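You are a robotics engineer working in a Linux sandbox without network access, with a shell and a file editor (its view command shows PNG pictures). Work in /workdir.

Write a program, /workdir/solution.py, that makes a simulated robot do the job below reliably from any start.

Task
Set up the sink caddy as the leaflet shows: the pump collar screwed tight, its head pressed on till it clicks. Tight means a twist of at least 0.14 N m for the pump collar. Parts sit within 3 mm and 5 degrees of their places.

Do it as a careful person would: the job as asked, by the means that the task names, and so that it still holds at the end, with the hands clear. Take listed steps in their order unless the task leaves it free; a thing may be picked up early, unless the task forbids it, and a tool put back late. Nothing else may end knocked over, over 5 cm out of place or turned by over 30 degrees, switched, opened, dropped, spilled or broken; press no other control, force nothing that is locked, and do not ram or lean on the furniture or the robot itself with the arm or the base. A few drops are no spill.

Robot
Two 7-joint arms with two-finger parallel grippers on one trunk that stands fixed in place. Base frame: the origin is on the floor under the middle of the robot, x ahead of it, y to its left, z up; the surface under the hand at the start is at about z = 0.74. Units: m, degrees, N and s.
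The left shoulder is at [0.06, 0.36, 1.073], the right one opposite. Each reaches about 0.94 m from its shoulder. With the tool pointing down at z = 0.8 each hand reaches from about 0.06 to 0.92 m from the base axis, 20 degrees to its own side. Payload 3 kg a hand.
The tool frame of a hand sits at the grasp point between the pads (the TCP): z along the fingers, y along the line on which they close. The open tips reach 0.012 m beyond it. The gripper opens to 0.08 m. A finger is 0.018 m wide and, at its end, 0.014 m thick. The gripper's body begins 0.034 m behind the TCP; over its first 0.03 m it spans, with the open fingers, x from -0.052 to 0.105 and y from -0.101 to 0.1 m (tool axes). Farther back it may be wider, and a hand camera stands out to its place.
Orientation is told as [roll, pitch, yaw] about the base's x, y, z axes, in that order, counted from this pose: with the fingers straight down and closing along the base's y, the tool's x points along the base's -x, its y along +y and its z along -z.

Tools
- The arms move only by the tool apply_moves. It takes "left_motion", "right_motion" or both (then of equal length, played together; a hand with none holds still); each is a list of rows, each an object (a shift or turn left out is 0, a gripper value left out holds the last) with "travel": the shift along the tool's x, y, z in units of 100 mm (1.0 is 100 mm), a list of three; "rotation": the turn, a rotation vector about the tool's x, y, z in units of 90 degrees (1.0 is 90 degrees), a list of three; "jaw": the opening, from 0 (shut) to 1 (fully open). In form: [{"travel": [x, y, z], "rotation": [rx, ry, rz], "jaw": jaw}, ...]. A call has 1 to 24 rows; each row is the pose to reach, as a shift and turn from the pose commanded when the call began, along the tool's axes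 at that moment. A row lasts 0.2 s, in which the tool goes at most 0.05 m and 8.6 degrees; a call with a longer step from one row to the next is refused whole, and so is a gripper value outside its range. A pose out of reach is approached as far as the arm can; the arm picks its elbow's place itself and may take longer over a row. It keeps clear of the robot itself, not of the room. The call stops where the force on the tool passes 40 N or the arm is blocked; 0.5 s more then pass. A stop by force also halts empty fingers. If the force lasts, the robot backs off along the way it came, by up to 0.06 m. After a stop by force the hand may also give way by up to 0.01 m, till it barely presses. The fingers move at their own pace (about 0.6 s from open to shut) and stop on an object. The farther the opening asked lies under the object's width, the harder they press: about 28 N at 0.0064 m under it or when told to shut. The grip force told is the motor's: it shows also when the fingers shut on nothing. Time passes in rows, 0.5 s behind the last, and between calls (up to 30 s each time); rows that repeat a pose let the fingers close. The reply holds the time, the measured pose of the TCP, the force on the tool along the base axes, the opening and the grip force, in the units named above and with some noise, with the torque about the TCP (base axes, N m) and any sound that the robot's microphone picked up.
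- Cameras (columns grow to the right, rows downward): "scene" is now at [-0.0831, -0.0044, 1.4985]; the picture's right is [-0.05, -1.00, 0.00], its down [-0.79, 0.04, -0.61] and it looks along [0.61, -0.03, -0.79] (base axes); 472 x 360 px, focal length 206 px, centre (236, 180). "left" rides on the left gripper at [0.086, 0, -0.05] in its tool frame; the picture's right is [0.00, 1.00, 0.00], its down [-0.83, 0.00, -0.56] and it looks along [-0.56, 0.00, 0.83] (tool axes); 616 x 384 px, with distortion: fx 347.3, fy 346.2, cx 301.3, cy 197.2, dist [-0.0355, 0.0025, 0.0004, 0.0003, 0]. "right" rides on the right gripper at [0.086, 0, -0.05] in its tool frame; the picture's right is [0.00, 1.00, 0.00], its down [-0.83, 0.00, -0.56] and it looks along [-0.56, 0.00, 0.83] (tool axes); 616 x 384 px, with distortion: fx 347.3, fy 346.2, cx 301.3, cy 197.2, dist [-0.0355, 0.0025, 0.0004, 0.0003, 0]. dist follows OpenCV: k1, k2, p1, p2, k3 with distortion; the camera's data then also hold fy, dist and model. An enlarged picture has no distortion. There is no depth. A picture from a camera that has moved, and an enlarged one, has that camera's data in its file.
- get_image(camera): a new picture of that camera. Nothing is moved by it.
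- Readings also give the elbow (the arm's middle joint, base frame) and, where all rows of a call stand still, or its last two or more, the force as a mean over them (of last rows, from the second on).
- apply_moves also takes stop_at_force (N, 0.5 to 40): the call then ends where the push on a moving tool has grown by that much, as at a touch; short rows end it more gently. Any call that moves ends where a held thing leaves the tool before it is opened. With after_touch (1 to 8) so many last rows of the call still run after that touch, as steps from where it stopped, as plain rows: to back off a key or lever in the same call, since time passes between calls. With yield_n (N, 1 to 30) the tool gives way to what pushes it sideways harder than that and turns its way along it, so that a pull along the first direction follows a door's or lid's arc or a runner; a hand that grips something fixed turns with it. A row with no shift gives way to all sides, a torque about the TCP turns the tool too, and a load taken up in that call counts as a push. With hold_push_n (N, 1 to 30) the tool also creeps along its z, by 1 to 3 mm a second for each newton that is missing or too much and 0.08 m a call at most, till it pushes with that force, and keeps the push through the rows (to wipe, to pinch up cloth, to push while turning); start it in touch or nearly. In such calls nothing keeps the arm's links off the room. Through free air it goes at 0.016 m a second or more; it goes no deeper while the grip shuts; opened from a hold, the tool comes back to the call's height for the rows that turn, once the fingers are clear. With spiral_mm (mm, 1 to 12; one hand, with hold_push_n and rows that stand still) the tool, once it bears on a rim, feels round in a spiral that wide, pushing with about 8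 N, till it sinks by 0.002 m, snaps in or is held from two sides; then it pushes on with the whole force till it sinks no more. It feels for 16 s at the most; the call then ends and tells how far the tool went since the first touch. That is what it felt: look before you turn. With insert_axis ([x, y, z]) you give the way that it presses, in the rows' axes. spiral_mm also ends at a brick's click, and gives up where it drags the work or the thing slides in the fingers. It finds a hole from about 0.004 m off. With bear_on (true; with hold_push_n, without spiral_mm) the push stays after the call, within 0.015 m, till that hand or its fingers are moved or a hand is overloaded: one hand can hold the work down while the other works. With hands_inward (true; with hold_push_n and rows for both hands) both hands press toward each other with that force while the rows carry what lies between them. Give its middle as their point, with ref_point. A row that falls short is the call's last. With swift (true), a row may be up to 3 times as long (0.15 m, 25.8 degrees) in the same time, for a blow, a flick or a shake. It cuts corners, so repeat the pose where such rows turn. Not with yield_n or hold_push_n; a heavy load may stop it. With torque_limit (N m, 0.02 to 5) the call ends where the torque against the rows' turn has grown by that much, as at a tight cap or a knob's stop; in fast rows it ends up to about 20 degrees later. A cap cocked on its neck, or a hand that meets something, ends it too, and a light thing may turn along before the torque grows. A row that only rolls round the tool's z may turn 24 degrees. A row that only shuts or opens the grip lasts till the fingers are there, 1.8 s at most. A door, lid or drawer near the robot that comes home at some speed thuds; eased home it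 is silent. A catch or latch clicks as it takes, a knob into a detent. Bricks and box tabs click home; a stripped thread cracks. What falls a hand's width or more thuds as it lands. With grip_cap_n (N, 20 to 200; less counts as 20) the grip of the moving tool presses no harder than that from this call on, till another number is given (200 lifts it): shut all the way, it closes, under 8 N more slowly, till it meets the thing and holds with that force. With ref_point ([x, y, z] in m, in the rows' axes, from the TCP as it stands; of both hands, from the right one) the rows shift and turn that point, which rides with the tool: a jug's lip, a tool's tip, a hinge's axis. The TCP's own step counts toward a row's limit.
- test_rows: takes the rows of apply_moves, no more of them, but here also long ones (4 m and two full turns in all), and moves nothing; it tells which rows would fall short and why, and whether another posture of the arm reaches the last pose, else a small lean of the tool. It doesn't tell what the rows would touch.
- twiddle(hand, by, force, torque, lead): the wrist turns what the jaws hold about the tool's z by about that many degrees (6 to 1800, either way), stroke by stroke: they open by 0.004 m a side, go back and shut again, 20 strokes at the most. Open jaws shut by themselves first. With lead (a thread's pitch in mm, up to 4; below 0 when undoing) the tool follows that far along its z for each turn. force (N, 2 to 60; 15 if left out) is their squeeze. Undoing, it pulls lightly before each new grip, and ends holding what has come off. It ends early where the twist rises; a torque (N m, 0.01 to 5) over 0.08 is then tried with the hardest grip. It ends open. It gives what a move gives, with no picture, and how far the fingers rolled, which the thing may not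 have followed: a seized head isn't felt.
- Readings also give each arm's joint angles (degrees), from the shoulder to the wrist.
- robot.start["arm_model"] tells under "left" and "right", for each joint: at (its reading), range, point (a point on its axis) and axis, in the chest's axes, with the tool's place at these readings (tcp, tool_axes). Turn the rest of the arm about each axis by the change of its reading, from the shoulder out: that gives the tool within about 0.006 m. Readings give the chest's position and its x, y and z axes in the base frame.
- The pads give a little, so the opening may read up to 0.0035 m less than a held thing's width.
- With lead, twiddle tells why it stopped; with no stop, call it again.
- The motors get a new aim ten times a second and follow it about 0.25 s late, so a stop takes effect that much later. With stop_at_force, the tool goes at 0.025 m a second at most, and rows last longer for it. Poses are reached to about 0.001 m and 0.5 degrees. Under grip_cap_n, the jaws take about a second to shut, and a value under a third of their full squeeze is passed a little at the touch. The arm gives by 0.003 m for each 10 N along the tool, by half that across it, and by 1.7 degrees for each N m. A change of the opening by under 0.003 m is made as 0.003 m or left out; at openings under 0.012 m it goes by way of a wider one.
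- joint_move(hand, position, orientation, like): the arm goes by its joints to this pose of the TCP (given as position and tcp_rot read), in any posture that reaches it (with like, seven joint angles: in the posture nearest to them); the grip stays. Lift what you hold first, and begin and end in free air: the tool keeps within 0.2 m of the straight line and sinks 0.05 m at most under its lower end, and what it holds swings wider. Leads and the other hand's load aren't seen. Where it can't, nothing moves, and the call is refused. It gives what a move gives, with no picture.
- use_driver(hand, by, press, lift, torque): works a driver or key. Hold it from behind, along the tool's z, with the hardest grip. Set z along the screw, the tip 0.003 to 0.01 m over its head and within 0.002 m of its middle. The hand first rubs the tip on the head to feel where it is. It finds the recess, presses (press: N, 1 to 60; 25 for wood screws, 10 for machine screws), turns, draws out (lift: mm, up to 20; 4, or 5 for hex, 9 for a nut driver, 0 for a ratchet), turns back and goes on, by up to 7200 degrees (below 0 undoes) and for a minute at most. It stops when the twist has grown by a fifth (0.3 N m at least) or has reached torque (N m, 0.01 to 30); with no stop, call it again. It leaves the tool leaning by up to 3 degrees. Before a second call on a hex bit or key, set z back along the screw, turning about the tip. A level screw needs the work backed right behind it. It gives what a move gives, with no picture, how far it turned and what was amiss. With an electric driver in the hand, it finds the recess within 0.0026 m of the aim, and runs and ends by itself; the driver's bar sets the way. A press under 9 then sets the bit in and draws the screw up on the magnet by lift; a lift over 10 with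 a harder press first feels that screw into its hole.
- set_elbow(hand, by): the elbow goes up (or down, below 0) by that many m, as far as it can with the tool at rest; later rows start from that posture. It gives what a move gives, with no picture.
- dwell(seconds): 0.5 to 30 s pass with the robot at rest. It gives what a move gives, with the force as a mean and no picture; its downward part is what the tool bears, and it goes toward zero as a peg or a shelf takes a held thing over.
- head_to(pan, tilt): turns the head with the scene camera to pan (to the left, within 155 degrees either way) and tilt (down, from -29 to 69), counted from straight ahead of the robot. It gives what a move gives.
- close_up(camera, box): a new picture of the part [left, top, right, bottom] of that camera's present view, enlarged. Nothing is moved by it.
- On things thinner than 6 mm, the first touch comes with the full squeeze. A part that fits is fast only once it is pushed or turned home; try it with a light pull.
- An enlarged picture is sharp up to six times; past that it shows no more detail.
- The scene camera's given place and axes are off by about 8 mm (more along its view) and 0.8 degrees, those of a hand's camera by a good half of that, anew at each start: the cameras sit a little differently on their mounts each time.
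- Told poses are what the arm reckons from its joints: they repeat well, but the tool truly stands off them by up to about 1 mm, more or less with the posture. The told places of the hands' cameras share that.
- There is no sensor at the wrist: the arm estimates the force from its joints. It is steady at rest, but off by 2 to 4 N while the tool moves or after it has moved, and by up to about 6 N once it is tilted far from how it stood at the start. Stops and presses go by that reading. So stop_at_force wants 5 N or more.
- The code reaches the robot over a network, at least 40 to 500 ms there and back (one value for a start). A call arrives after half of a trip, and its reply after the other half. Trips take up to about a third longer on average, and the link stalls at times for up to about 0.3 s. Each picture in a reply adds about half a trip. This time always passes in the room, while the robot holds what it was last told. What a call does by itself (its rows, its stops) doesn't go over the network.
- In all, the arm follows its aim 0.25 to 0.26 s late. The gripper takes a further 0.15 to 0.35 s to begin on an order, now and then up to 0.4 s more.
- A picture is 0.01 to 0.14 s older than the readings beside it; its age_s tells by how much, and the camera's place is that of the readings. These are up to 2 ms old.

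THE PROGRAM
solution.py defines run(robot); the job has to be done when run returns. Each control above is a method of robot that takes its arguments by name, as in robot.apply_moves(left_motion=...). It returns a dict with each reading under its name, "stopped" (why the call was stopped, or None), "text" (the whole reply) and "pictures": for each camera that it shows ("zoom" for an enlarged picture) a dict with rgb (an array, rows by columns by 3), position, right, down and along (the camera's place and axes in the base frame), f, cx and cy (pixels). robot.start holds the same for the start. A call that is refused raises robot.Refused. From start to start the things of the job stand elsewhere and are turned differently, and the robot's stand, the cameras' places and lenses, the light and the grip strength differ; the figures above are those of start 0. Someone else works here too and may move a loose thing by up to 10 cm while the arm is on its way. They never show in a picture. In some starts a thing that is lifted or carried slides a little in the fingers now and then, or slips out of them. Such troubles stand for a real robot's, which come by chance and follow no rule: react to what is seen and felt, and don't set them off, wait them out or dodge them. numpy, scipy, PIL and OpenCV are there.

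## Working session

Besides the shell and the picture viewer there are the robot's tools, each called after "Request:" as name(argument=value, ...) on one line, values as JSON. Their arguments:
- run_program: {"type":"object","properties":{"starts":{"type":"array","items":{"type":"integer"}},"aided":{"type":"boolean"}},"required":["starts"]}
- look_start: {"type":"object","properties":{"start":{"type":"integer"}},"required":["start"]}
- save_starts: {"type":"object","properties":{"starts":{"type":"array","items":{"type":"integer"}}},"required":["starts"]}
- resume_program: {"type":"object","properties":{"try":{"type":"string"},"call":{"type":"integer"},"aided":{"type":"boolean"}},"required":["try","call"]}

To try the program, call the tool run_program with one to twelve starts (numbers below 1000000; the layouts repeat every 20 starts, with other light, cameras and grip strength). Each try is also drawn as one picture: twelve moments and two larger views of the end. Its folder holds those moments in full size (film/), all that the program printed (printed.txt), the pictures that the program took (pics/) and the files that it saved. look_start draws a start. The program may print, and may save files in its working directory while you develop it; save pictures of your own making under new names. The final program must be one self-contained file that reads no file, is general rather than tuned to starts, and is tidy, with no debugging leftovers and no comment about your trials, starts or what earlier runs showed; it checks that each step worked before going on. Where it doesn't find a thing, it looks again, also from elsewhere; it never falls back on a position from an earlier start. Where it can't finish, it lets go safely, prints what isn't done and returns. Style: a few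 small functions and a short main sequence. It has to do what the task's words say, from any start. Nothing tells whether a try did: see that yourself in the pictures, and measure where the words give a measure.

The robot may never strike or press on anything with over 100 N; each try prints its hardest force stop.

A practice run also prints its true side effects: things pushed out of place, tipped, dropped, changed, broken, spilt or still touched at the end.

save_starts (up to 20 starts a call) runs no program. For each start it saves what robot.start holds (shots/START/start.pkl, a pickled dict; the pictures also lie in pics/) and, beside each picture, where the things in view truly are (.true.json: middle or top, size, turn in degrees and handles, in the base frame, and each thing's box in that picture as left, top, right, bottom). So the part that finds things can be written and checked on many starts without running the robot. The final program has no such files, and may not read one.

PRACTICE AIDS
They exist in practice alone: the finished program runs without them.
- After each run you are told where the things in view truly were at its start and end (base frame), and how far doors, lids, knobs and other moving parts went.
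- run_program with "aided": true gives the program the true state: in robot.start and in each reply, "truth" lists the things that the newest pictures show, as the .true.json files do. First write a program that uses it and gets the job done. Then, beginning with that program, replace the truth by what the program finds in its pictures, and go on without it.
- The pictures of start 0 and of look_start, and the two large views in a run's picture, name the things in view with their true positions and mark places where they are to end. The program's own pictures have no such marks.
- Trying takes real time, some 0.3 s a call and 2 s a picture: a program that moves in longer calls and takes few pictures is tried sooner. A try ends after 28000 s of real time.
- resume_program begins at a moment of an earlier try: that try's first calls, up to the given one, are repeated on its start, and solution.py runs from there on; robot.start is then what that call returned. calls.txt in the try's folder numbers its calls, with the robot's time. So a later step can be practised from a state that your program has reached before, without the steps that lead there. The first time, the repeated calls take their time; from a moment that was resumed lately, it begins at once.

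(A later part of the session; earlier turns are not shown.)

```bash
cd /workdir; cat src/d*.py
```

```text
# ------------------------------------------------------------------ the arms

DOWN = turned(Y, 180)
Load = namedtuple("Load", "name T width")     # what a hand holds, its pose in the tool's frame, its width there


def hand_points(widths, step=0.008):
    """Points all over the hand, for each of these openings."""
    finger, fine, coarse = FINGER.surface(step * 0.6), PALM.surface(step), PALM.surface(step * 1.4)
    palm = np.r_[fine[fine[:, 2] > -0.07], coarse[coarse[:, 2] <= -0.07]]
    spread = np.r_[0 * palm, 0 * finger + Y / 2, 0 * finger - Y / 2]
    return np.float32(np.r_[palm, finger, finger * (1, -1, 1)] + np.multiply.outer(widths, spread))


def hand_room(distance, tools, widths):
    """The least of the distances of the hand's points, for each tool pose and opening."""
    return in_batches(100, lambda some, theirs: distance(carry(np.float32(some), hand_points(theirs))).min(1), tools, widths)


class Arm:
    """Kinematics, bulk and plain moves of one arm."""

    def __init__(self, link, side):
        model, chest = link.now["arm_model"][side], np.array(link.now["chest position"])
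        self.link, self.side, self.zero = link, side, np.array(model["at"])
        self.low, self.high = np.array(model["range"]).T + [[6], [-6]]
        self.high[5] = 130
        self.pivots, self.axes = np.array(model["point"]) + chest, unit(np.array(model["axis"]))
        self.tool = frame(model["tcp"] + chest, model["tool_axes"][2], model["tool_axes"][1])
        self.balls, self.trail = self.bulk(), []
        camera = link.now["pictures"][side]
        self.mount = Mount(MOUNT, inv(self.pose) @ frame(camera["position"], camera["along"], camera["down"]))
        self.aim = self.pose    # the commanded pose, from which rows count
        self.load = None

    def bulk(self):
        """Balls that cover the links: the link's number, the middle and the radius."""
        (shoulder, _, upper, elbow, wrist, _, flange), axes = self.pivots, self.axes
        back = axes[4] * np.sign(axes[4] @ (elbow - wrist))
        balls = [(2, shoulder + s * (upper - shoulder), 0.072) for s in (0.35, 0.6, 0.85)]
        balls += [(2, elbow + s * axes[3], 0.066) for s in (-0.05, 0, 0.05)]
        balls += [(4, wrist + s * back, 0.064) for s in (0.36, 0.3, 0.24, 0.18, 0.12)]
        balls += [(4, wrist + s * back + side * axes[5], 0.056) for s in (0, 0.07) for side in (-0.07, 0, 0.07)]
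        balls += [(5, flange - s * self.tool[:3, 2], 0.057) for s in (0.06, 0.1, 0.14)]
        return [np.array(column) for column in zip(*balls)]

    joints = property(lambda self: np.array(self.link.now[self.side + "_joint angles"]))
    width = property(lambda self: self.link.now[self.side + "_gripper_width"])
    is_empty = property(lambda self: self.width < 0.001 or self.link.now[self.side + "_finger_force"] < 1)

    @property
    def pose(self):
        T = pose(self.link.now[self.side + "_position"])
        T[:3, :3] = Rotation.from_euler("xyz", self.link.now[self.side + "_tcp_rot"], degrees=True).as_matrix()
        return T @ DOWN

    def links(self, joints):
        steps = pose(self.pivots, (np.atleast_2d(joints) - self.zero)[..., None] * self.axes) @ pose(-self.pivots)
        for k in range(1, 7):
            steps[:, k] = steps[:, k - 1] @ steps[:, k]
        return steps

    def tool_at(self, joints):
        return self.links(joints)[:, 6] @ self.tool

    def balls_at(self, joints):
        link, middles, radii = self.balls
        return carry(self.links(joints)[:, link], middles[:, None])[:, :, 0], radii

    def solve(self, goals, joints, rounds=30):
        """Postures near the given ones that bring the tool to the goals, and whether they do."""
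        joints = np.array(np.broadcast_to(joints, goals.shape[:-2] + (7,)), float).reshape(-1, 7)
        for _ in range(rounds):
            links = self.links(joints)
            tool = links[:, 6] @ self.tool
            axes = (links[..., :3, :3] @ self.axes[..., None])[..., 0]
            levers = tool[:, None, :3, 3] - carry(links, self.pivots[:, None])[:, :, 0]
            J = np.concatenate([np.cross(axes, levers), 0.3 * axes], 2)
            error = np.c_[goals[..., :3, 3] - tool[:, :3, 3], 0.3 * np.radians(turn_of(goals @ inv(tool)))]
            if np.abs(error).max() < 1e-4:
                break
            step = np.degrees(J @ np.linalg.solve(J.swapaxes(1, 2) @ J + 2e-4 * np.eye(6), error[..., None]))[..., 0]
            joints = np.clip(joints + step / np.maximum(1, np.abs(step).max(1, keepdims=True) / 25), self.low, self.high)
        return joints, norm(error, axis=1) < 1e-3

    def move(self, goal, speed=0.15, **options):
        """Go straight to the goal; tells why the arm was stopped, or None."""
        distance, angle = gap(self.aim, goal)
        count = int(max(distance / speed / 0.2, angle / 7)) + 1
        steps = between(np.eye(4), inv(self.aim) @ goal, np.arange(1, count + 1) / count)[:24]
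        self.aim = self.aim @ steps[-1]
        stopped = self.rows([dict(travel=list(10 * T[:3, 3]), rotation=list(turn_of(T) / 90)) for T in steps], **options)
        return stopped if stopped or count <= 24 else self.move(goal, speed, **options)

    def rows(self, rows, **options):
        return self.call("apply_moves", **{self.side + "_motion": rows}, **options)

    def call(self, name, **arguments):
        """Make a call that moves this arm; tells why it was stopped, or None."""
        stopped = self.link.call(name, **arguments)["stopped"]
        if stopped or sum(gap(self.aim, self.pose) / np.array((0.002, 2))) > 1:
            self.aim = self.pose
        if self.load and (self.is_empty or "left the tool" in str(stopped)):
            self.link.call("dwell", seconds=1)
            if self.is_empty:
                name, self.load = self.load.name, None
                raise Trouble(f"the {name} slipped out of the fingers")
        return stopped

    def grip(self, width):
        self.rows([dict(jaw=float(np.clip(width / 0.08, 0, 1)))])

    def swing(self, joints, goal=None):
        """Go by the joints to this posture, in stretches short enough for the robot; tells whether it accepted them."""
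        start = self.joints
        tools = self.tool_at(np.linspace(start, joints, 9))
        chord = np.linspace(tools[0, :3, 3], tools[-1, :3, 3], 9)
        if norm(tools[:, :3, 3] - chord, axis=1).max() > 0.08 or tools[:, 2, 3].min() < chord[:, 2].min() - 0.03:
            return self.swing((start + joints) / 2) and self.swing(joints, goal)
        goal = tools[-1] if goal is None else goal
        angles = Rotation.from_matrix((goal @ DOWN)[:3, :3]).as_euler("xyz", degrees=True)
        before, self.aim = self.aim, goal
        try:
            stopped = self.call("joint_move", hand=self.side, position=list(goal[:3, 3]), orientation=list(angles), like=list(joints))
        except Refusal:
            self.aim = before
            return False
        self.trail.append(start)
        if stopped:
            raise Trouble(f"the {self.side} arm was {stopped}")
        return True


class Link:
    """The robot with its newest readings and what it has heard of late."""

    def __init__(self, robot):
        self.robot, self.now, self.heard = robot, dict(robot.start), ""

    def call(self, name, **arguments):
        try:
            reply = getattr(self.robot, name)(**arguments)
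        except self.robot.Refused as why:
            raise Refusal(f"{name} was refused: {why}")
        self.now.update(reply)
        self.heard += f" {reply.get('heard', '')}"
        return reply


# ------------------------------------------------------------------ the room and paths through it

class World:
    """What stands where."""
    FAR = 0.06

    def __init__(self, robot):
        self.link = Link(robot)
        self.arms = [Arm(self.link, side) for side in ("left", "right")]
        self.poses, self.placed, self.fastened = {"mast": np.eye(4)}, [], []
        self.unsure = set(SOUGHT)               # the things that have to be looked for
        self.wall, self.front = 0.54, 0.25      # y of the side wall, x of the table's near edge

    def solids(self, *but):
        return [(SHAPES[name], T) for name, T in self.poses.items() if name in SOUGHT and name not in but]

    def other(self, arm):
        return self.arms[arm is self.arms[0]]

    def note(self, name, T):
        """Note a thing's pose, and take along what has been put in or on it."""
        for part in self.placed:
            if PARTS[part].host == name:
                self.note(part, T @ inv(self.poses[name]) @ self.poses[part])
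        self.poses[name] = T

    def distance(self, points, skip=(), far=FAR, floor=True):
        """How far points are from the table, the side wall and the things that stand about; at most far."""
        flat = points.reshape(-1, 3)
        x, y, z = np.ascontiguousarray(flat.T, np.float32)
        out = np.minimum(np.minimum(z - np.float32(TABLE_Z * floor), np.float32(self.wall) - y), np.float32(far))
        for name, T in self.poses.items():
            if name not in skip:
                shape = SHAPES[name]
                middle, half = carry(T, shape.middle)[0], np.abs(T[:3, :3]) @ (shape.high - shape.low) / 2 + far
                low, high = np.float32([middle - half, middle + half])
                near = np.flatnonzero((z < high[2]) & (x > low[0]) & (x < high[0]) & (y > low[1]) & (y < high[1]))
                if len(near):
                    out[near] = np.minimum(out[near], shape.distance(carry(inv(T), flat[near])))
        return out.reshape(points.shape[:-1])

    def room_for_arm(self, arm, joints):
        """Clearance of the arm's links from the room, and of the links and the hand from the other arm."""
        middles, radii = arm.balls_at(joints)
        room = (self.distance(middles, far=0.12) - radii).min(1)
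        (mine, my_radii), (theirs, their_radii) = with_hand(arm, joints), with_hand(self.other(arm), self.other(arm).joints)
        apart = norm(mine[:, :, None] - theirs[0], axis=-1) - my_radii[:, None] - their_radii
        return np.minimum(room, apart.min((1, 2)))

    def room_for(self, arm, joints):
        """Clearance of the whole arm with what it holds, even if that slides down a little."""
        tools = arm.tool_at(joints)
        points = carry(tools, hand_points(arm.width, 0.016))
        if arm.load:
            load = carry(tools @ arm.load.T, SHAPES[arm.load.name].surface(0.008))
            points = np.concatenate([points, load, load - 0.02 * Z], 1)
        return np.minimum(self.room_for_arm(arm, joints), self.distance(points).min(1))

    def free_way(self, arm, a, b, margin=0.02):
        """Whether the arm can swing from a to b; close to its ends the way may be as tight as they are."""
        count = int(np.abs(b - a).max() / 2.5) + 3
        room = self.room_for(arm, np.linspace(a, b, count))
        from_a = np.linspace(0, np.abs(b - a).max(), count) * 0.0004
        return (room >= np.minimum(margin, np.minimum(room[0] + from_a, room[-1] + from_a[::-1]) - 0.002)).all()

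    def waypoints(self, arm, goal):
        """The arm's posture, the goal, and free postures on, over and around the straight way between them."""
        ends = np.array([arm.joints, goal])
        line = np.linspace(*ends, 7)
        tools = arm.tool_at(line)
        tools[:, :3, 3] = np.linspace(tools[0, :3, 3], tools[-1, :3, 3], 7)
        shifts = [(x, 0, z) for x in (0, -0.07, -0.14, 0.07) for z in (0, 0.03, 0.06, 0.1, 0.15, 0.22)]
        over = arm.solve(every(pose(shifts), tools), np.tile(line, (len(shifts), 1)))[0]
        around = np.tile(line, (9, 1)) + RANDOM.normal(size=(63, 7)) * np.linspace(5, 35, 63)[:, None]
        nodes = np.clip(np.vstack([over, around, *arm.trail[-8:]]), arm.low, arm.high)
        return np.r_[ends, nodes[self.room_for(arm, nodes) > 0.025]]

    def detour(self, arm, goal):
        """Postures by which the arm can swing to the goal posture, low over the table if it carries something; or None."""
        nodes = self.waypoints(arm, goal)
        tools = arm.tool_at(nodes)
        places = carry(tools @ arm.load.T, SHAPES[arm.load.name].middle[None])[:, 0] if arm.load else tools[:, :3, 3]
        lengths = norm(places[:, None] - places, axis=-1) + norm(nodes[:, None] - nodes, axis=-1) / 600
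        risk = 1 + ((places[:, 2] - TABLE_Z) / 0.11) ** 4 + (np.maximum(self.front + 0.12 - places[:, 0], 0) / 0.04) ** 3
        lengths = (0.01 + lengths ** 2) * (np.maximum(risk[:, None], risk) if arm.load else 1)
        lengths[0, 1], tested = 0, set()
        while len(tested) < 400:
            before, path = dijkstra(lengths, indices=0, return_predecessors=True)[1], [1]
            while path[0] > 0:
                path.insert(0, before[path[0]])
            if path[0] < 0:
                break
            step = next((step for step in zip(path, path[1:]) if step not in tested), None)
            if step is None:
                return list(nodes[path[1:]])
            tested.add(step)
            lengths[step] *= self.free_way(arm, *nodes[list(step)])
        return None

    def route(self, arm, goal, hasty):
        """A way to the goal posture, if hasty with as few stops as can be; or None."""
        if hasty and self.free_way(arm, arm.joints, goal):
            return [goal]
        stops, k = self.detour(arm, goal), 0
        while hasty and stops and k < len(stops) - 1:
            if self.free_way(arm, stops[k - 1] if k else arm.joints, stops[k + 1]):
                del stops[k]
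            else:
                k += 1
        return stops

    def postures(self, arm, goals):
        """For each goal the best posture that reaches it clear of the room, and its cost (inf if there is none)."""
        goals = goals.reshape(-1, 4, 4)
        inward = 1 if arm.side == "left" else 0
        seeds = np.array([arm.joints] + [(a, 10, b, 110, c, 60, d) for a, b, c in ((0, 0, 0), (30, -20, 50), (-20, 30, -50))
                                         for d in (-130, 30)])
        goals = np.repeat(goals, len(seeds), 0)
        joints, reached = arm.solve(goals, np.tile(seeds, (len(goals) // len(seeds), 1)))
        room = np.full(len(goals), -1.0)
        if reached.any():
            room[reached] = in_batches(1000, lambda some: self.room_for_arm(arm, some), joints[reached])
        slack = np.minimum(joints - arm.low, arm.high - joints)
        cost = (np.maximum(0, 20 - slack) ** 2).sum(1) / 400 + np.maximum(0, 45 - joints[:, 3]) / 20 \
            + np.maximum(0, 0.045 - room) * 40 + np.abs(joints[:, [0, 2, 4]]).sum(1) / 300 + norm(joints - arm.joints, axis=1) / 600
        cost = np.where(room > 0.012, cost, np.inf).reshape(-1, len(seeds))
        return joints.reshape(-1, len(seeds), 7)[np.arange(len(cost)), cost.argmin(1)], cost.min(1)

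    def go(self, arm, goals, costs=0.0, margin=0.03):
        """Swing to the cheapest of the goals to which there is a way, and tell which that is."""
        goals = goals.reshape(-1, 4, 4)
        joints, cost = self.postures(arm, goals)
        cost = np.where(self.room_for(arm, joints) > margin, cost + costs, np.inf)
        for k in np.argsort(cost)[:min(12, np.isfinite(cost).sum())]:
            if self.follow(arm, joints[k], goals[k]):
                return k
        raise NoWay(f"no way for the {arm.side} arm")

    def follow(self, arm, joints, goal):
        """Swing to the posture, which puts the tool at the goal; tells whether a way was found."""
        if np.abs(joints - arm.joints).max() < 15 and sum(gap(arm.pose, goal) / np.array((0.003, 1))) < 1:
            return True
        for attempt in range(4):
            route = self.route(arm, joints, hasty=not attempt)
            if route is None:
                break
            if all(arm.swing(q) for q in route[:-1]) and arm.swing(joints, goal):
                return True
        return False


def with_hand(arm, joints):
    """The arm's balls and a few more that cover its hand."""
    middles, radii = arm.balls_at(joints)
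    hand = carry(arm.tool_at(joints), np.array([(0, -0.06, -0.075), (0, 0.06, -0.075), (0, 0, -0.01), (0.08, 0, -0.065)]))
    return np.concatenate([middles, hand], 1), np.r_[radii, 0.068, 0.068, 0.06, 0.035]
```

```bash
cd /workdir; cat src/e*.py src/f*.py
```

```text
# ------------------------------------------------------------------ finding things

def grid_points(xs, ys, zs):
    return np.stack(np.meshgrid(np.arange(*xs), np.arange(*ys), zs, indexing="ij"), -1).astype(np.float32)


def colour_share(colour, points, pictures):
    """For each point, in how large a share of the pictures that show it it has this colour."""
    mean, tolerance = np.float32(COLOURS[colour]).reshape(2, 3)
    total, seen = 0, 0
    for picture in pictures:
        colours = picture.features("colours", 2, picture.pixels(points))
        misfit = (((colours[..., :3] - mean) / tolerance) ** 2).sum(-1)
        total, seen = total + colours[..., 3] / (1 + (misfit / 4) ** 2), seen + colours[..., 3]
    return total / (seen + 0.5)


def note_table_colour(picture):
    """Learn from a picture from above what the table looks like in this camera."""
    points = grid_points((0.42, 0.8, 0.01), (-0.6, 0.5, 0.01), [TABLE_Z]).reshape(-1, 3)
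    colours = sample(picture.colours(1), picture.pixels(points[~picture.hidden(points)])[None])[0] + picture.mount.table_colour
    colours = colours[np.abs(colours[:, :2] - (0.19, 0.36)).max(1) < 0.12]
    picture.mount.table_colour = np.median(colours[colours[:, 2] > np.median(colours[:, 2]) - 0.1], 0) - np.float32(0.04 * Z)


def table_edge(pictures, outward, span, along, by_colour):
    """Where, within the span, the table ends in this direction at a straight edge."""
    offsets, slopes, steps = np.arange(*span, 0.002), np.linspace(-0.09, 0.09, 19), np.arange(*along, 0.01)
    way, places = X + Y - np.abs(outward), offsets[:, None, None] + slopes[:, None] * (steps - steps.mean())
    points, total = places[..., None] * np.abs(outward) + steps[:, None] * way + TABLE_Z * Z, 0
    for picture in pictures:
        pixels = picture.pixels(points)
        edges, (u, v) = picture.features("edges", 2, pixels), np.moveaxis(unit(picture.pixels(points + 0.001 * way) - pixels), -1, 0)
        total = total + edges[..., 0] * (u * u - v * v) + edges[..., 1] * 2 * u * v
    if by_colour:
        inside, outside = [colour_share("table", points + step * outward, pictures) for step in (-0.02, 0.02)]
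        total = total * (inside - outside + 0.1)
    return places[np.unravel_index(total.sum(-1).argmax(), places.shape[:2])]


def settler(world, name):
    """A function that sets poses of this thing down on the table, the board or the caddy."""
    points = SHAPES[name].surface(SHAPES[name].radius / 5)
    slabs = [(inv(world.poses[slab]).astype(np.float32), SHAPES[slab].pieces[0]["half"])
             for slab in ("board", "caddy") if slab in world.poses and name not in FURNITURE]

    def settle(poses):
        placed = carry(poses.astype(np.float32), points)
        heights = placed[..., 2] - TABLE_Z
        for into, half in slabs:
            x, y = np.moveaxis(np.abs(placed @ into[:2, :3].T + into[:2, 3]), -1, 0)
            heights = heights - 2 * half[2] * ((x < half[0]) & (y < half[1]))
        poses[:, 2, 3] -= heights.min(1)
        return poses
    return settle


def seeds_for(world, name, pictures, count=30000):
    """Resting poses of the thing, strewn where the pictures have its colour."""
    shape, (colour, rests) = SHAPES[name], SOUGHT[name]
    step = max(0.005, shape.radius / 15)
    spots = grid_points((world.front, 1.1, step), (-0.8, world.wall, step), TABLE_Z + np.array([0.018, 0.03, 0.045, 0.065, 0.09]))
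    spots = spots[remoteness(name, spots[:, :, 0]) < 0.25]
    weights = colour_share(colour, spots, pictures) * (world.distance(spots, UNSEEN + (name,), 0.004) > 0.003)
    weights = (weights.max(1) + 0.02).astype(float) ** 5 * np.exp(-20 * remoteness(name, spots[:, 0]))
    spots = spots[RANDOM.choice(len(spots), count, p=weights / weights.sum()), 0] + RANDOM.uniform(-0.5, 0.5, (count, 3)) * step
    skin = shape.skin()
    marks = RANDOM.choice(skin[np.isclose(skin[:, 3:9], COLOURS[colour]).all(1), :3], count)
    return pose(spots, np.outer(RANDOM.uniform(0, 360, count), Z)) @ pose(turn=rests)[RANDOM.integers(len(rests), size=count)] @ pose(-marks)


def remoteness(name, points):
    """How far points lie outside the arms' working area or, for the leaflet, the ground behind it."""
    return np.maximum(norm(points[..., :2] - ((0.85, 0) if name == "leaflet" else (0.55, 0.1)), axis=-1) - 0.38, 0)


def refine(world, name, T, pictures):
    """Fit a thing that is at rest; a part that nearly stands upright is tried as standing."""
    shape, others = SHAPES[name], world.solids(name)
    if name in FURNITURE:
        return fit(shape, T, pictures, others, 0.008, LEVEL, free=())
    T, score = fit(shape, T, pictures, others, 0.004, (0.004, 0.004, 0.002, 6, 6, 6))
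    if lean(T) < 8:
        level = frame(carry(T, shape.middle)[0], Z, T[:3, 1]) @ pose(-shape.middle)
        level = level if name == "rail" else settler(world, name)(level[None])[0]
        if gap(T, level)[0] < 0.005:
            level, level_score = fit(shape, level, pictures, others, 0.002, LEVEL)
            if level_score > score - 0.04:
                return level, level_score
    return T, score


def is_same(name, A, B):
    """Whether the thing takes up the same space at both poses."""
    return np.abs(SHAPES[name].distance(carry(inv(B) @ A, SHAPES[name].skin()[:300, :3]))).max() < 0.002 + 0.03 * SHAPES[name].radius


def find(world, name, pictures, guesses=()):
    """The likeliest pose of the thing, among the guesses and all others, and how well its outline fits the pictures."""
    shape, settle, large = SHAPES[name], settler(world, name), name in FURNITURE
    core = shape.skin()[:30, :3]
    for picture in pictures:
        picture.cover(world.solids(name))

    def doubt(poses):
        points = carry(poses, core)
        overlap = np.maximum(-world.distance(points, UNSEEN + (name,), 0.001) - 0.002, 0).mean(1)
        overhang, tipped = np.maximum(world.front - points[..., 0].mean(1), 0), lean(poses) * (name in ("cup", "grid", "head"))
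        return 200 * (overlap + overhang) + tipped / 1500 + 1.5 * remoteness(name, points.mean(1))

    found = search(shape, in_batches(1000, settle, seeds_for(world, name, pictures)), pictures, settle, doubt,
                   blur=max(0.004, shape.radius / 15), tilt=not large)
    poses, scores = map(np.array, zip(*[refine(world, name, T, pictures) for T in [*found, *guesses]]))
    best = (0.7 * scores + likeness(shape, poses, pictures, 0.003 if large else 0.001) - doubt(poses)).argmax()
    for picture in pictures:
        picture.cover(())
    return poses[best], scores[best]


# ------------------------------------------------------------------ where the parts go and how they can be held

ROUND, SQUARE, OBLONG, PLAIN = [turned(Z, np.arange(0, 360, step)) for step in (15, 90, 180, 360)]

# In the leaflet's order: what each part sits on, its place there, how deep it is put in and how much deeper it goes
# when it is fastened (all in mm), and its symmetries.
Part = namedtuple("Part", "host place depth draw turns")
PARTS = {"bottle": Part("caddy", (-80, -11, 14), 20, 0, SQUARE),
         "collar": Part("bottle", (0, 0, 87.3), 77, 5.7, ROUND),
         "head": Part("collar", (0, 0, 30), 4, 6.5, PLAIN),
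         "grid": Part("caddy", (0, -11, 14), 20, 0, OBLONG),
         "scourer": Part("caddy", (0, -11, 19), 37, 0, np.array([np.eye(4), pose((0, 0, 0.09), (180, 0, 0))])),
         "cup": Part("caddy", (80, -11, 14), 20, 0, ROUND),
         "brush": Part("caddy", (80, -11, 19), 33, 0, ROUND),
         "rail": Part("caddy", (0, 50, 14), 20, 0, OBLONG)}

# The ways to hold each part: middle (mm), closing direction, width (mm) and reluctance.
HOLDS = {
    "bottle": [((0, 0, 70), Y, 50, 0), ((0, 0, 55), Y, 50, 0.2)] + [((0, 0, 99), way, 24, 2) for way in circle(24)[:6]],
    "collar": [((0, 0, 9), Y, 33, 0), ((0, 13.5, 8.75), Z, 17.5, 4), ((0, 0, 29), Y, 13.6, 3)] + [((0, 0, z), Y, 6.2, 3) for z in (-30, -45, -60)],
    "head": [(z * Z + 7 * abs(way[1]) * aside, way, 25, 2 * abs(way[1]) + (z - 14) / 4)
             for way, aside, _ in ROUND[np.arange(-4, 5), :3, :3].swapaxes(1, 2) for z in (14, 18)]
    + [((0, -28, 17), X, 7.6, 4), ((0, -15, 16), Y, 54.7, 3)],
    "grid": [((0, 42.5, 34), Y, 3, 0), ((0, 42.5, 34), X, 38, 0.5), ((0, 0, 3), X, 38, 1)],
    "scourer": [((0, 0, 72), Y, 68, 0), ((0, 0, 72), X, 30, 0), ((0, 18, 72), X, 30, 0.3), ((0, -18, 72), X, 30, 0.3)],
    "cup": [((0, 0, 34), Y, 54, 0), ((0, 25.4, 34), Y, 3, 1), ((0, 0, 20), Y, 54, 0.5)],
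    "brush": [((0, 0, 62), Y, 30, 0), ((0, 0, 35), Y, 42, 0.5)],
    "rail": [((x, 0, 136), Y, 8, abs(x) / 30) for x in (0, -25, 25)] + [((90, 0, 104), X, 8, 4)],
}
SPARE = 0.013       # how much wider than a part the fingers open
SQUASH = 0.82       # the share of its width to which the soft scourer is squeezed
HOVER = 0.07        # how far back from a grasp the hand stops to look
TIGHT, AMPLE = 0.0025, 0.012        # the least room that the hand needs, and all that it needs


def place_of(world, name, fastened=False):
    """Where the part is to be put, or to end once it is fastened."""
    part = PARTS[name]
    place = (part.place + Z * part.draw * (not fastened)) / 1000
    return frame(carry(world.poses[part.host], place)[0], Z, world.poses["caddy"][:3, 1])


def nearest(name, T, goal):
    """The pose, of all that the part's symmetries make equal to the goal, that is least turned from T."""
    if PARTS[name].turns is ROUND:
        return frame(goal[:3, 3], goal[:3, 2], T[:3, 1])
    goals = every(goal, PARTS[name].turns)
    return goals[gap(T, goals)[1].argmin()]


def is_home(world, name, T, leeway=1.0, fastened=False):
    """Whether the part at T is well within 3 mm and 5 degrees of its place, or on its way there if yet to be fastened."""
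    goal, middle = nearest(name, T, place_of(world, name, True)), pose(SHAPES[name].middle)
    shift, play = (T @ middle - goal @ middle)[:3, 3], 0 if fastened else PARTS[name].draw / 1000
    shift[2] -= np.clip(shift[2], 0, play)
    return norm(shift) < leeway * 0.002 and gap(T, goal)[1] < leeway * (6 if play else 3.2)


Grasps = namedtuple("Grasps", "tools widths costs")     # tool poses on a part, and the width and reluctance of each


def valid(name, grasps):
    """Those of the grasps at which only the pads meet the part."""
    distance = SHAPES[name].distance
    for back, spare, need in ((0, 0.004, 0.001), (0, SPARE, 0.0018), (0.015, SPARE, 0.0018), (0.03, SPARE, 0.0018)):
        keep = hand_room(distance, grasps.tools @ pose(-back * Z), grasps.widths + spare) > need
        grasps = Grasps(*[column[keep] for column in grasps])
    return grasps


def joined(*sets):
    return Grasps(*map(np.concatenate, zip(*sets)))


def grasps_of(name):
    memo, backs = SHAPES[name].memo, (0, 0.004, 0.008) if name in ("head", "collar") else (0,)
    if "grasps" not in memo:
        found = [(tool, width / 1000, reluctance + 60 * back) for middle, closing, width, reluctance in HOLDS[name] for back in backs
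                 for tool in every(frame(np.array(middle) / 1000, -Y if closing is Z else -Z, closing),
                                   turned(Y, np.arange(0, 360, 15)), OBLONG, pose(-back * Z))]
        memo["grasps"] = valid(name, Grasps(*map(np.array, zip(*found))))
    return memo["grasps"]


def way_out(world, name, T):
    """The shift, upward if possible, by which the part comes free of what is around it."""
    ways = unit(np.r_[[Z], Z + 0.4 * circle(8), Z + circle(8)])
    points = carry(T, SHAPES[name].surface(0.004)) + ways[:, None, None] * np.linspace(0.015, 0.075, 7)[:, None, None]
    room = world.distance(points, (name,), 0.006).min((1, 2))
    return 0.075 * (Z if name == "rail" else ways[(room + 0.02 * ways[:, 2]).argmax()])


def tools_on(name, T, grasps):
    """The tool poses of the grasps, for each of the part's symmetries."""
    if PARTS[name].turns is ROUND and lean(T) > 3:
        T = frame(T[:3, 3], T[:3, 2], np.cross(Z, T[:3, 2]))
    return every(T, PARTS[name].turns, grasps.tools).reshape(-1, len(grasps.tools), 4, 4)


def clearance(world, tools, widths, shift, skip, least=TIGHT):
    """The room that the open hand has on its way to the tool poses and away from them by the shift."""
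    room, widths = np.where(lean(tools) > 85, AMPLE, -1), np.broadcast_to(widths, tools.shape[:-2])
    for back, share in ((0, 0), (0.012, 0), (0.03, 0), (0.05, 0), (HOVER, 0), (0, 0.25), (0, 0.5), (0, 0.75), (0, 1)):
        left = room >= least
        here = hand_room(lambda points: world.distance(points, skip, AMPLE),
                         pose(share * shift + 0.001 * Z) @ tools[left] @ pose(-back * Z), widths[left] + SPARE)
        room[left] = np.minimum(room[left], here if back or share else np.where(here < TIGHT, here, AMPLE))
    return room


def odd_grasps(world, name):
    """Grasps a little off those that come nearest to fitting into a tight spot."""
    T, grasps = world.poses[name], grasps_of(name)
    tools = tools_on(name, T, grasps)
    room = clearance(world, tools, grasps.widths, way_out(world, name, T), (name,), -0.012)
    turn, k = np.unravel_index(np.repeat(np.argsort(-room, axis=None)[:40], 60), room.shape)
    shifts = RANDOM.uniform(-1, 1, (len(k), 6)) * (0.005, 0, 0.003, 8, 8, 8)
    odd = valid(name, Grasps(grasps.tools[k] @ pose(shifts[:, :3], shifts[:, 3:]), grasps.widths[k], grasps.costs[k] + 3))
    room = clearance(world, tools_on(name, T, odd)[np.unique(turn)], odd.widths, way_out(world, name, T), (name,)).max(0)
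    return Grasps(*[column[np.argsort(-room)[:60]] for column in odd])


class Holds:
    """For each arm and grasp of a part at T: the cost, the tool's pose and the posture, coming or going by the shift."""

    def __init__(self, world, name, T, shift, grasps, skip=()):
        self.T, self.shift, tools = T, shift, tools_on(name, T, grasps)
        room = clearance(world, tools, grasps.widths, shift, skip + (name,))
        cost = grasps.costs / 2 + ((180 - lean(tools)) / 60) ** 2 + ((AMPLE - room) / 0.007) ** 2
        free = room >= TIGHT
        costs, joints = np.full((2,) + cost.shape, np.inf), np.zeros((2,) + cost.shape + (7,))
        for side, arm in enumerate(world.arms if free.any() else ()):
            joints[side][free], effort = world.postures(arm, tools[free])
            for ends in (tools[free] @ pose(-HOVER * Z), pose(shift) @ tools[free]):
                there, reached = arm.solve(ends, joints[side][free])
                reached &= (np.abs(there - joints[side][free]).max(1) < 45) & (world.room_for_arm(arm, there) > 0.012)
                effort[~reached] = np.inf
            costs[side][free] = cost[free] + effort
        turn, (side, grasp) = costs.argmin(1), np.indices((2, len(grasps.tools)))
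        self.costs, self.tools, self.joints = costs.min(1), tools[turn, grasp], joints[side, turn, grasp]


Hold = namedtuple("Hold", "T shift tool joints")
Job = namedtuple("Job", "name arm width take put final")     # one transfer; final if it ends at the part's place


def free_spots(world, name, avoid):
    """Roomy places on the table, best first and well apart."""
    spots = grid_points((world.front + 0.1, 0.75, 0.02), (-0.55, world.wall - 0.14, 0.02), [TABLE_Z + 0.01]).reshape(-1, 3)
    low = world.distance(spots, (name,), 0.1, floor=False)
    high = np.min([world.distance(spots + z * Z, (name, "board", "caddy"), 0.16, floor=False) for z in (0.03, 0.1)], 0)
    worth = high + np.minimum(low, 0.08) + 0.1 * (1 - norm(spots[:, :2] - (0.45, -0.1), axis=1))
    worth[low < SHAPES[name].radius + 0.01] = 0
    for place in avoid:
        worth[norm(spots[:, :2] - place[:2], axis=1) < 0.2] = 0
    while worth.max() > 0:
        spot = spots[worth.argmax()]
        worth[norm(spots - spot, axis=1) < 0.15] = 0
        yield spot


def resting_poses(world, name, T, avoid):
    """Poses in which the part, which is now at T, could be set down for a while."""
    rests = [rest for rest in dict.fromkeys(SOUGHT[name][1]) if rest not in UPENDED]
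    for spot in list(free_spots(world, name, avoid))[:3]:
        for rest in rests if lean(T) > 45 else rests[:1]:
            yaws = PLAIN if PARTS[name].turns is ROUND and rest in STANDING else SQUARE
            yield from settler(world, name)(every(pose(spot), yaws, pose(turn=rest), pose(-SHAPES[name].middle)))


def first_holds(world, name):
    """The grasps to choose from, and their holds of the part as it is now: in a hand, or at rest."""
    grasps = grasps_of(name)
    for side, arm in enumerate(world.arms):
        if arm.load:
            grasps = joined(grasps, Grasps([inv(arm.load.T)], [arm.load.width], [0]))
            holds = Holds(world, name, arm.pose @ arm.load.T, 0 * Z, grasps)
            holds.costs[:], holds.costs[side, -1] = np.inf, 0
            return grasps, holds
    T = world.poses[name]
    holds = Holds(world, name, T, way_out(world, name, T), grasps)
    if holds.costs.min() > 5:
        grasps = joined(grasps, odd_grasps(world, name))
        holds = Holds(world, name, T, holds.shift, grasps)
    return grasps, holds


def cheapest_chain(holds, final, direct):
    """The cost of the cheapest chain of transfers from the first holds to the second, or to any, and its first stop."""
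    costs = np.array([[(a.costs + b.costs).min() for b in holds] for a in holds])
    costs = np.where((np.arange(len(holds)) == 1) & final, costs, 1.5 + costs / 2)
    costs[0, 1] += 0 if direct else 100
    totals, before = dijkstra(costs, indices=0, return_predecessors=True)
    end = stop = 1 if final else 1 + totals[1:].argmin()
    while before[stop] > 0:
        stop = before[stop]
    return totals[end], stop


def plan(world, name, direct=True, away_from=()):
    """The next transfer that brings the part nearer to its place or, if places are given, away from them."""
    grasps, first = first_holds(world, name)
    if np.isinf(first.costs.min()):
        if away_from:
            raise Trouble(f"no way to take the {name}")
        return plan(world, blocker_of(world, name), away_from=[first.T[:3, 3]])
    holds, final, cost = [first], not away_from, np.inf
    places = [(place_of(world, name), PARTS[name].depth / 1000)] * final
    for T, depth in places + [(T, 0) for T in resting_poses(world, name, first.T, away_from)]:
        holds.append(Holds(world, name, T, (depth + 0.015) * Z, grasps))
        cost, stop = cheapest_chain(holds, final, direct)
        if cost < 4.5 + first.costs.min() * (not depth):
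            break
    if np.isinf(cost):
        raise Trouble(f"no way to bring the {name} to its place")
    k = np.unravel_index((first.costs + holds[stop].costs).argmin(), first.costs.shape)
    take, put = [Hold(h.T, h.shift, h.tools[k], h.joints[k]) for h in (first, holds[stop])]
    return Job(name, world.arms[k[0]], grasps.widths[k[1]], take, put, final and stop == 1)


def blocker_of(world, name):
    """The loose part that is most in the way of taking this one."""
    T, loose = world.poses[name], [other for other in PARTS if other not in world.placed + [name, "rail"]]
    loose.sort(key=lambda other: gap(T, world.poses[other])[0])
    for count in range(1, len(loose) + 1):
        if np.isfinite(Holds(world, name, T, 0.075 * Z, grasps_of(name), tuple(loose[:count])).costs.min()):
            return loose[count - 1]
    raise Trouble(f"no way to take the {name}")
```

```bash
cd /workdir; cat src/g*.py
```

```text
# ------------------------------------------------------------------ looking

LIKELY, CERTAIN = 0.42, 0.6     # shares of a thing's outline that lie on edges; below the second, other poses are tried


def hand_solids(arm):
    return [(PALM, arm.pose)] + [(FINGER, T) for T in every(arm.pose, OBLONG, pose(Y * arm.width / 2))]


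def points_of(name, T, count=200):
    return carry(T, SHAPES[name].skin()[:count, :3]).reshape(-1, 3)


def look(world, arm, *clusters):
    """A picture from the hand's camera, and close-ups of those clusters of points that are small in it."""
    world.link.call("dwell", seconds=0.5)
    data = world.link.call("get_image", camera=arm.side)["pictures"][arm.side]
    wide = Picture(data, arm.pose, arm.mount, Slack(DRIFT), hand_solids(arm)[1:] + hand_solids(world.other(arm)))
    pictures = [wide]
    for points in clusters:
        pixels = wide.pixels(points[wide.shows(points)])
        half = max(np.ptp(pixels, axis=0) / wide.size * 0.6 + 0.04) * wide.size if 3 * len(pixels) > len(points) else wide.size
        if half[0] < 0.4 * wide.size[0]:
            middle = np.clip((pixels.min(0) + pixels.max(0)) / 2, half, wide.size - half)
            data = world.link.call("close_up", camera=arm.side, box=np.r_[middle - half, middle + half].round().astype(int).tolist())
            pictures.append(Picture(data["pictures"]["zoom"], wide.tool, arm.mount, wide.drift, wide.screens))
    return pictures


def aim(world, arm, eyes, point, costs=0.0, rolls=(0, 180)):
    """Bring the hand's camera to the best of these places, looking at the point."""
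    eyes = np.reshape(eyes, (-1, 3))
    down = np.where(np.abs(unit(point - eyes)[:, 2:]) > 0.9, -X, -Z)
    goals = every(frame(eyes, point - eyes, down), turned(Z, np.array(rolls)), inv(arm.mount.T))
    world.go(arm, goals, np.repeat(np.broadcast_to(costs, len(eyes)), len(rolls)))


def view(world, arm, eye, point, rolls=(0, 180)):
    """A picture of the point from about this place or, if need be, from a little higher and nearer to the robot."""
    eyes = eye + RANDOM.uniform(-0.015, 0.015, 3) * (X + Y) + np.outer((0, 0.04, 0.08), Z - X)
    aim(world, arm, eyes, np.array(point), (0, 1, 2), rolls)
    return look(world, arm)[0]


def watch(world, arm, points, screens, across=(), slant=45):
    """Aim at the points from where most of them are seen, at about this slant and across the lines of sight given."""
    middle = (points.min(0) + points.max(0)) / 2
    ways = np.concatenate([np.cos(up) * circle(16) + np.sin(up) * Z for up in np.radians([20, 35, 50, 70])])
    eyes = middle + ways * (0.24 + norm(np.ptp(points, axis=0)) / 4)
    costs = np.abs(np.degrees(np.arcsin(ways[:, 2])) - slant) / 60 + RANDOM.uniform(0, 0.3, len(ways))
    costs += [4 * hidden(points, eye, screens + hand_solids(world.other(arm))).mean() for eye in eyes]
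    for eye in across:
        costs += 1.5 * (ways @ unit(eye - middle)) ** 4
    aim(world, arm, np.r_[eyes, eyes + 0.12 * ways], middle, np.r_[costs, costs + 0.5])


def eye_of(arm):
    return (arm.pose @ arm.mount.T)[:3, 3]


def side_views(world, arm, name, points, clusters, count, seen_from=(), slant=25):
    """Pictures of these points of a part from so many sides, as far as the arm can get there."""
    pictures, eyes = [], list(seen_from)
    for _ in range(count):
        with suppress(NoWay):
            watch(world, arm, points, world.solids(name), eyes, slant)
            pictures += look(world, arm, *clusters)
            eyes.append(eye_of(arm))
    return pictures


def park(world, *arms):
    """Take those of the arms that hold nothing out of the way."""
    for arm in arms:
        goal = pose((0.3, 0.38, 1.18) if arm.side == "left" else (0.3, -0.5, 1.15)) @ DOWN
        if not arm.load and gap(arm.pose, goal)[0] > 0.01:
            world.go(arm, goal, margin=0)


def looker(world, y):
    """The arm on this side of the table, or the other one if its hand is full; the one not chosen makes room."""
    arm = min(world.arms, key=lambda arm: (bool(arm.load), (arm.side == "left") != (y > 0)))
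    park(world, world.other(arm))
    return arm


def seat_camera(picture):
    """Learn roughly how the camera sits on the hand from where the open finger tips appear."""
    note_table_colour(picture)
    span = (-0.015, 0.015, 0.0015)
    shifts = grid_points(span, span, np.arange(*span)).reshape(-1, 3)
    picture.mount.add(np.r_[-shifts[likeness(TIPS, pose(shifts), [picture.from_hand()], 0.001).argmax()], 0, 0, 0])
    fit(TIPS, np.eye(4), [picture.from_hand()], (), 0.002, FIXED, [picture.mount])


def calibrate(world, overviews):
    """Find the caddy, and learn from views of it and of the finger tips exactly how the cameras sit."""
    caddy, score = find(world, "caddy", overviews)
    if score < 0.15:
        raise Trouble("the caddy was not found")
    top, pictures = caddy[:3, 3] + 0.017 * Z, []
    for side in (-1, 1):
        arm = looker(world, side)
        for offset, rolls in (((-0.15, 0.08 * side, 0.28), (180,)), ((0, 0.17 * side, 0.3), (-90 * side,)), ((0, 0, 0.36), (0, 30, -30))):
            with suppress(NoWay):
                pictures.append(view(world, arm, top + offset, top, rolls))
    guess = Guess(SHAPES["caddy"], caddy, pictures, LEVEL)
    adjust([guess], (), 0.01, [Slack(FIXED)])
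    for reach in (0.008, 0.003):
        adjust([guess, Guess(TIPS, np.eye(4), [picture.from_hand() for picture in pictures])], (), reach,
               [arm.mount for arm in world.arms] + [picture.drift for picture in pictures])
    if guess.score < 0.35 or len(pictures) < 5:
        raise Trouble("the caddy could not be measured")
    world.note("caddy", guess.T)
    world.unsure.discard("caddy")
    return pictures


def first_look(world):
    """Set up the cameras and find the caddy, the table's near edge and the wall beside it."""
    pictures = [view(world, arm, (0.55, y, 1.22), (0.58, y, TABLE_Z), (180,)) for arm, y in zip(world.arms[::-1], (-0.22, 0.25))]
    for picture in pictures:
        seat_camera(picture)
    pictures += calibrate(world, pictures)
    world.front = table_edge(pictures, -X, (0.15, 0.55), (-0.5, 0.5), True).min() - 0.005
    world.wall = table_edge(pictures, Y, (0.47, 0.8), (0.4, 0.9), False).min() + 0.005
    return pictures


def overview(world):
    """Pictures of the table from above, and one of the leaflet from the front."""
    views = [((world.front + x, world.wall - y, 1.16), (world.front + 0.2, world.wall - y, TABLE_Z))
             for x, y in ((0.27, 0.26), (0.08, 0.28), (0.08, 0.5), (0.27, 0.48), (0.27, 0.73), (0.08, 0.7))]
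    pictures = []
    for eye, point in views + [((0.45, -0.1, 1.22), (0.88, -0.05, 0.83))]:
        with suppress(NoWay):
            pictures.append(view(world, looker(world, eye[1] - world.wall + 0.6), eye, point))
    return pictures


def make_sure(world, name, pictures=()):
    """Measure a thing from close by; in doubt, search those pictures and the given ones for it."""
    for _ in range(3):
        T = world.poses[name]
        points = points_of(name, T)
        close = side_views(world, looker(world, T[1, 3] + 0.05), name, points, [points], 2, slant=60)
        if close:
            pictures = [*pictures, *close]
            T, score = refine(world, name, T, close)
            world.note(name, T if score > CERTAIN else find(world, name, close if score > LIKELY else pictures, [T])[0])
            if score > LIKELY and is_same(name, T, world.poses[name]):
                return world.unsure.discard(name)
    raise Trouble(f"the {name} was not found")


def take_stock(world):
    """Look over the table, and find whatever is not yet known or no longer where it was."""
    park(world, *world.arms)
    world.poses.update(dict.fromkeys(UNSEEN, np.eye(4)))
    pictures = (first_look(world) if "caddy" not in world.poses else []) + overview(world)
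    if len(pictures) < 4:
        raise Trouble("the table could not be looked over")
    for name, T in world.poses.items():
        if name in SOUGHT and name not in world.placed:
            fitted, score = refine(world, name, T, pictures)
            if score < 0.3 or not is_same(name, T, fitted):
                world.unsure.add(name)
    sought = [name for name in SOUGHT if name in world.unsure]
    before = {name: [world.poses.pop(name)] for name in sought if name in PARTS and name in world.poses}
    for name in sought:
        T, score = find(world, name, pictures, likely_poses(world, name) + before.get(name, []))
        if name in FURNITURE and score < 0.25:
            raise Trouble(f"the {name} was not found")
        world.note(name, T)
    world.unsure -= {"board", "leaflet"}
    for name in sorted(world.unsure, key=lambda name: world.poses[name][1, 3]):
        with suppress(Trouble):
            make_sure(world, name, pictures)
    for name in UNSEEN:
        del world.poses[name]
    park(world, *world.arms)


def likely_poses(world, name):
    """Where a part may be without resting on anything flat: at its place or, for the rail, in its stand."""
    at_place = [place_of(world, name)] if name in PARTS and PARTS[name].host in ["caddy"] + world.placed else []
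    return at_place + ([world.poses["board"] @ RAIL_STAND] if name == "rail" else [])
```

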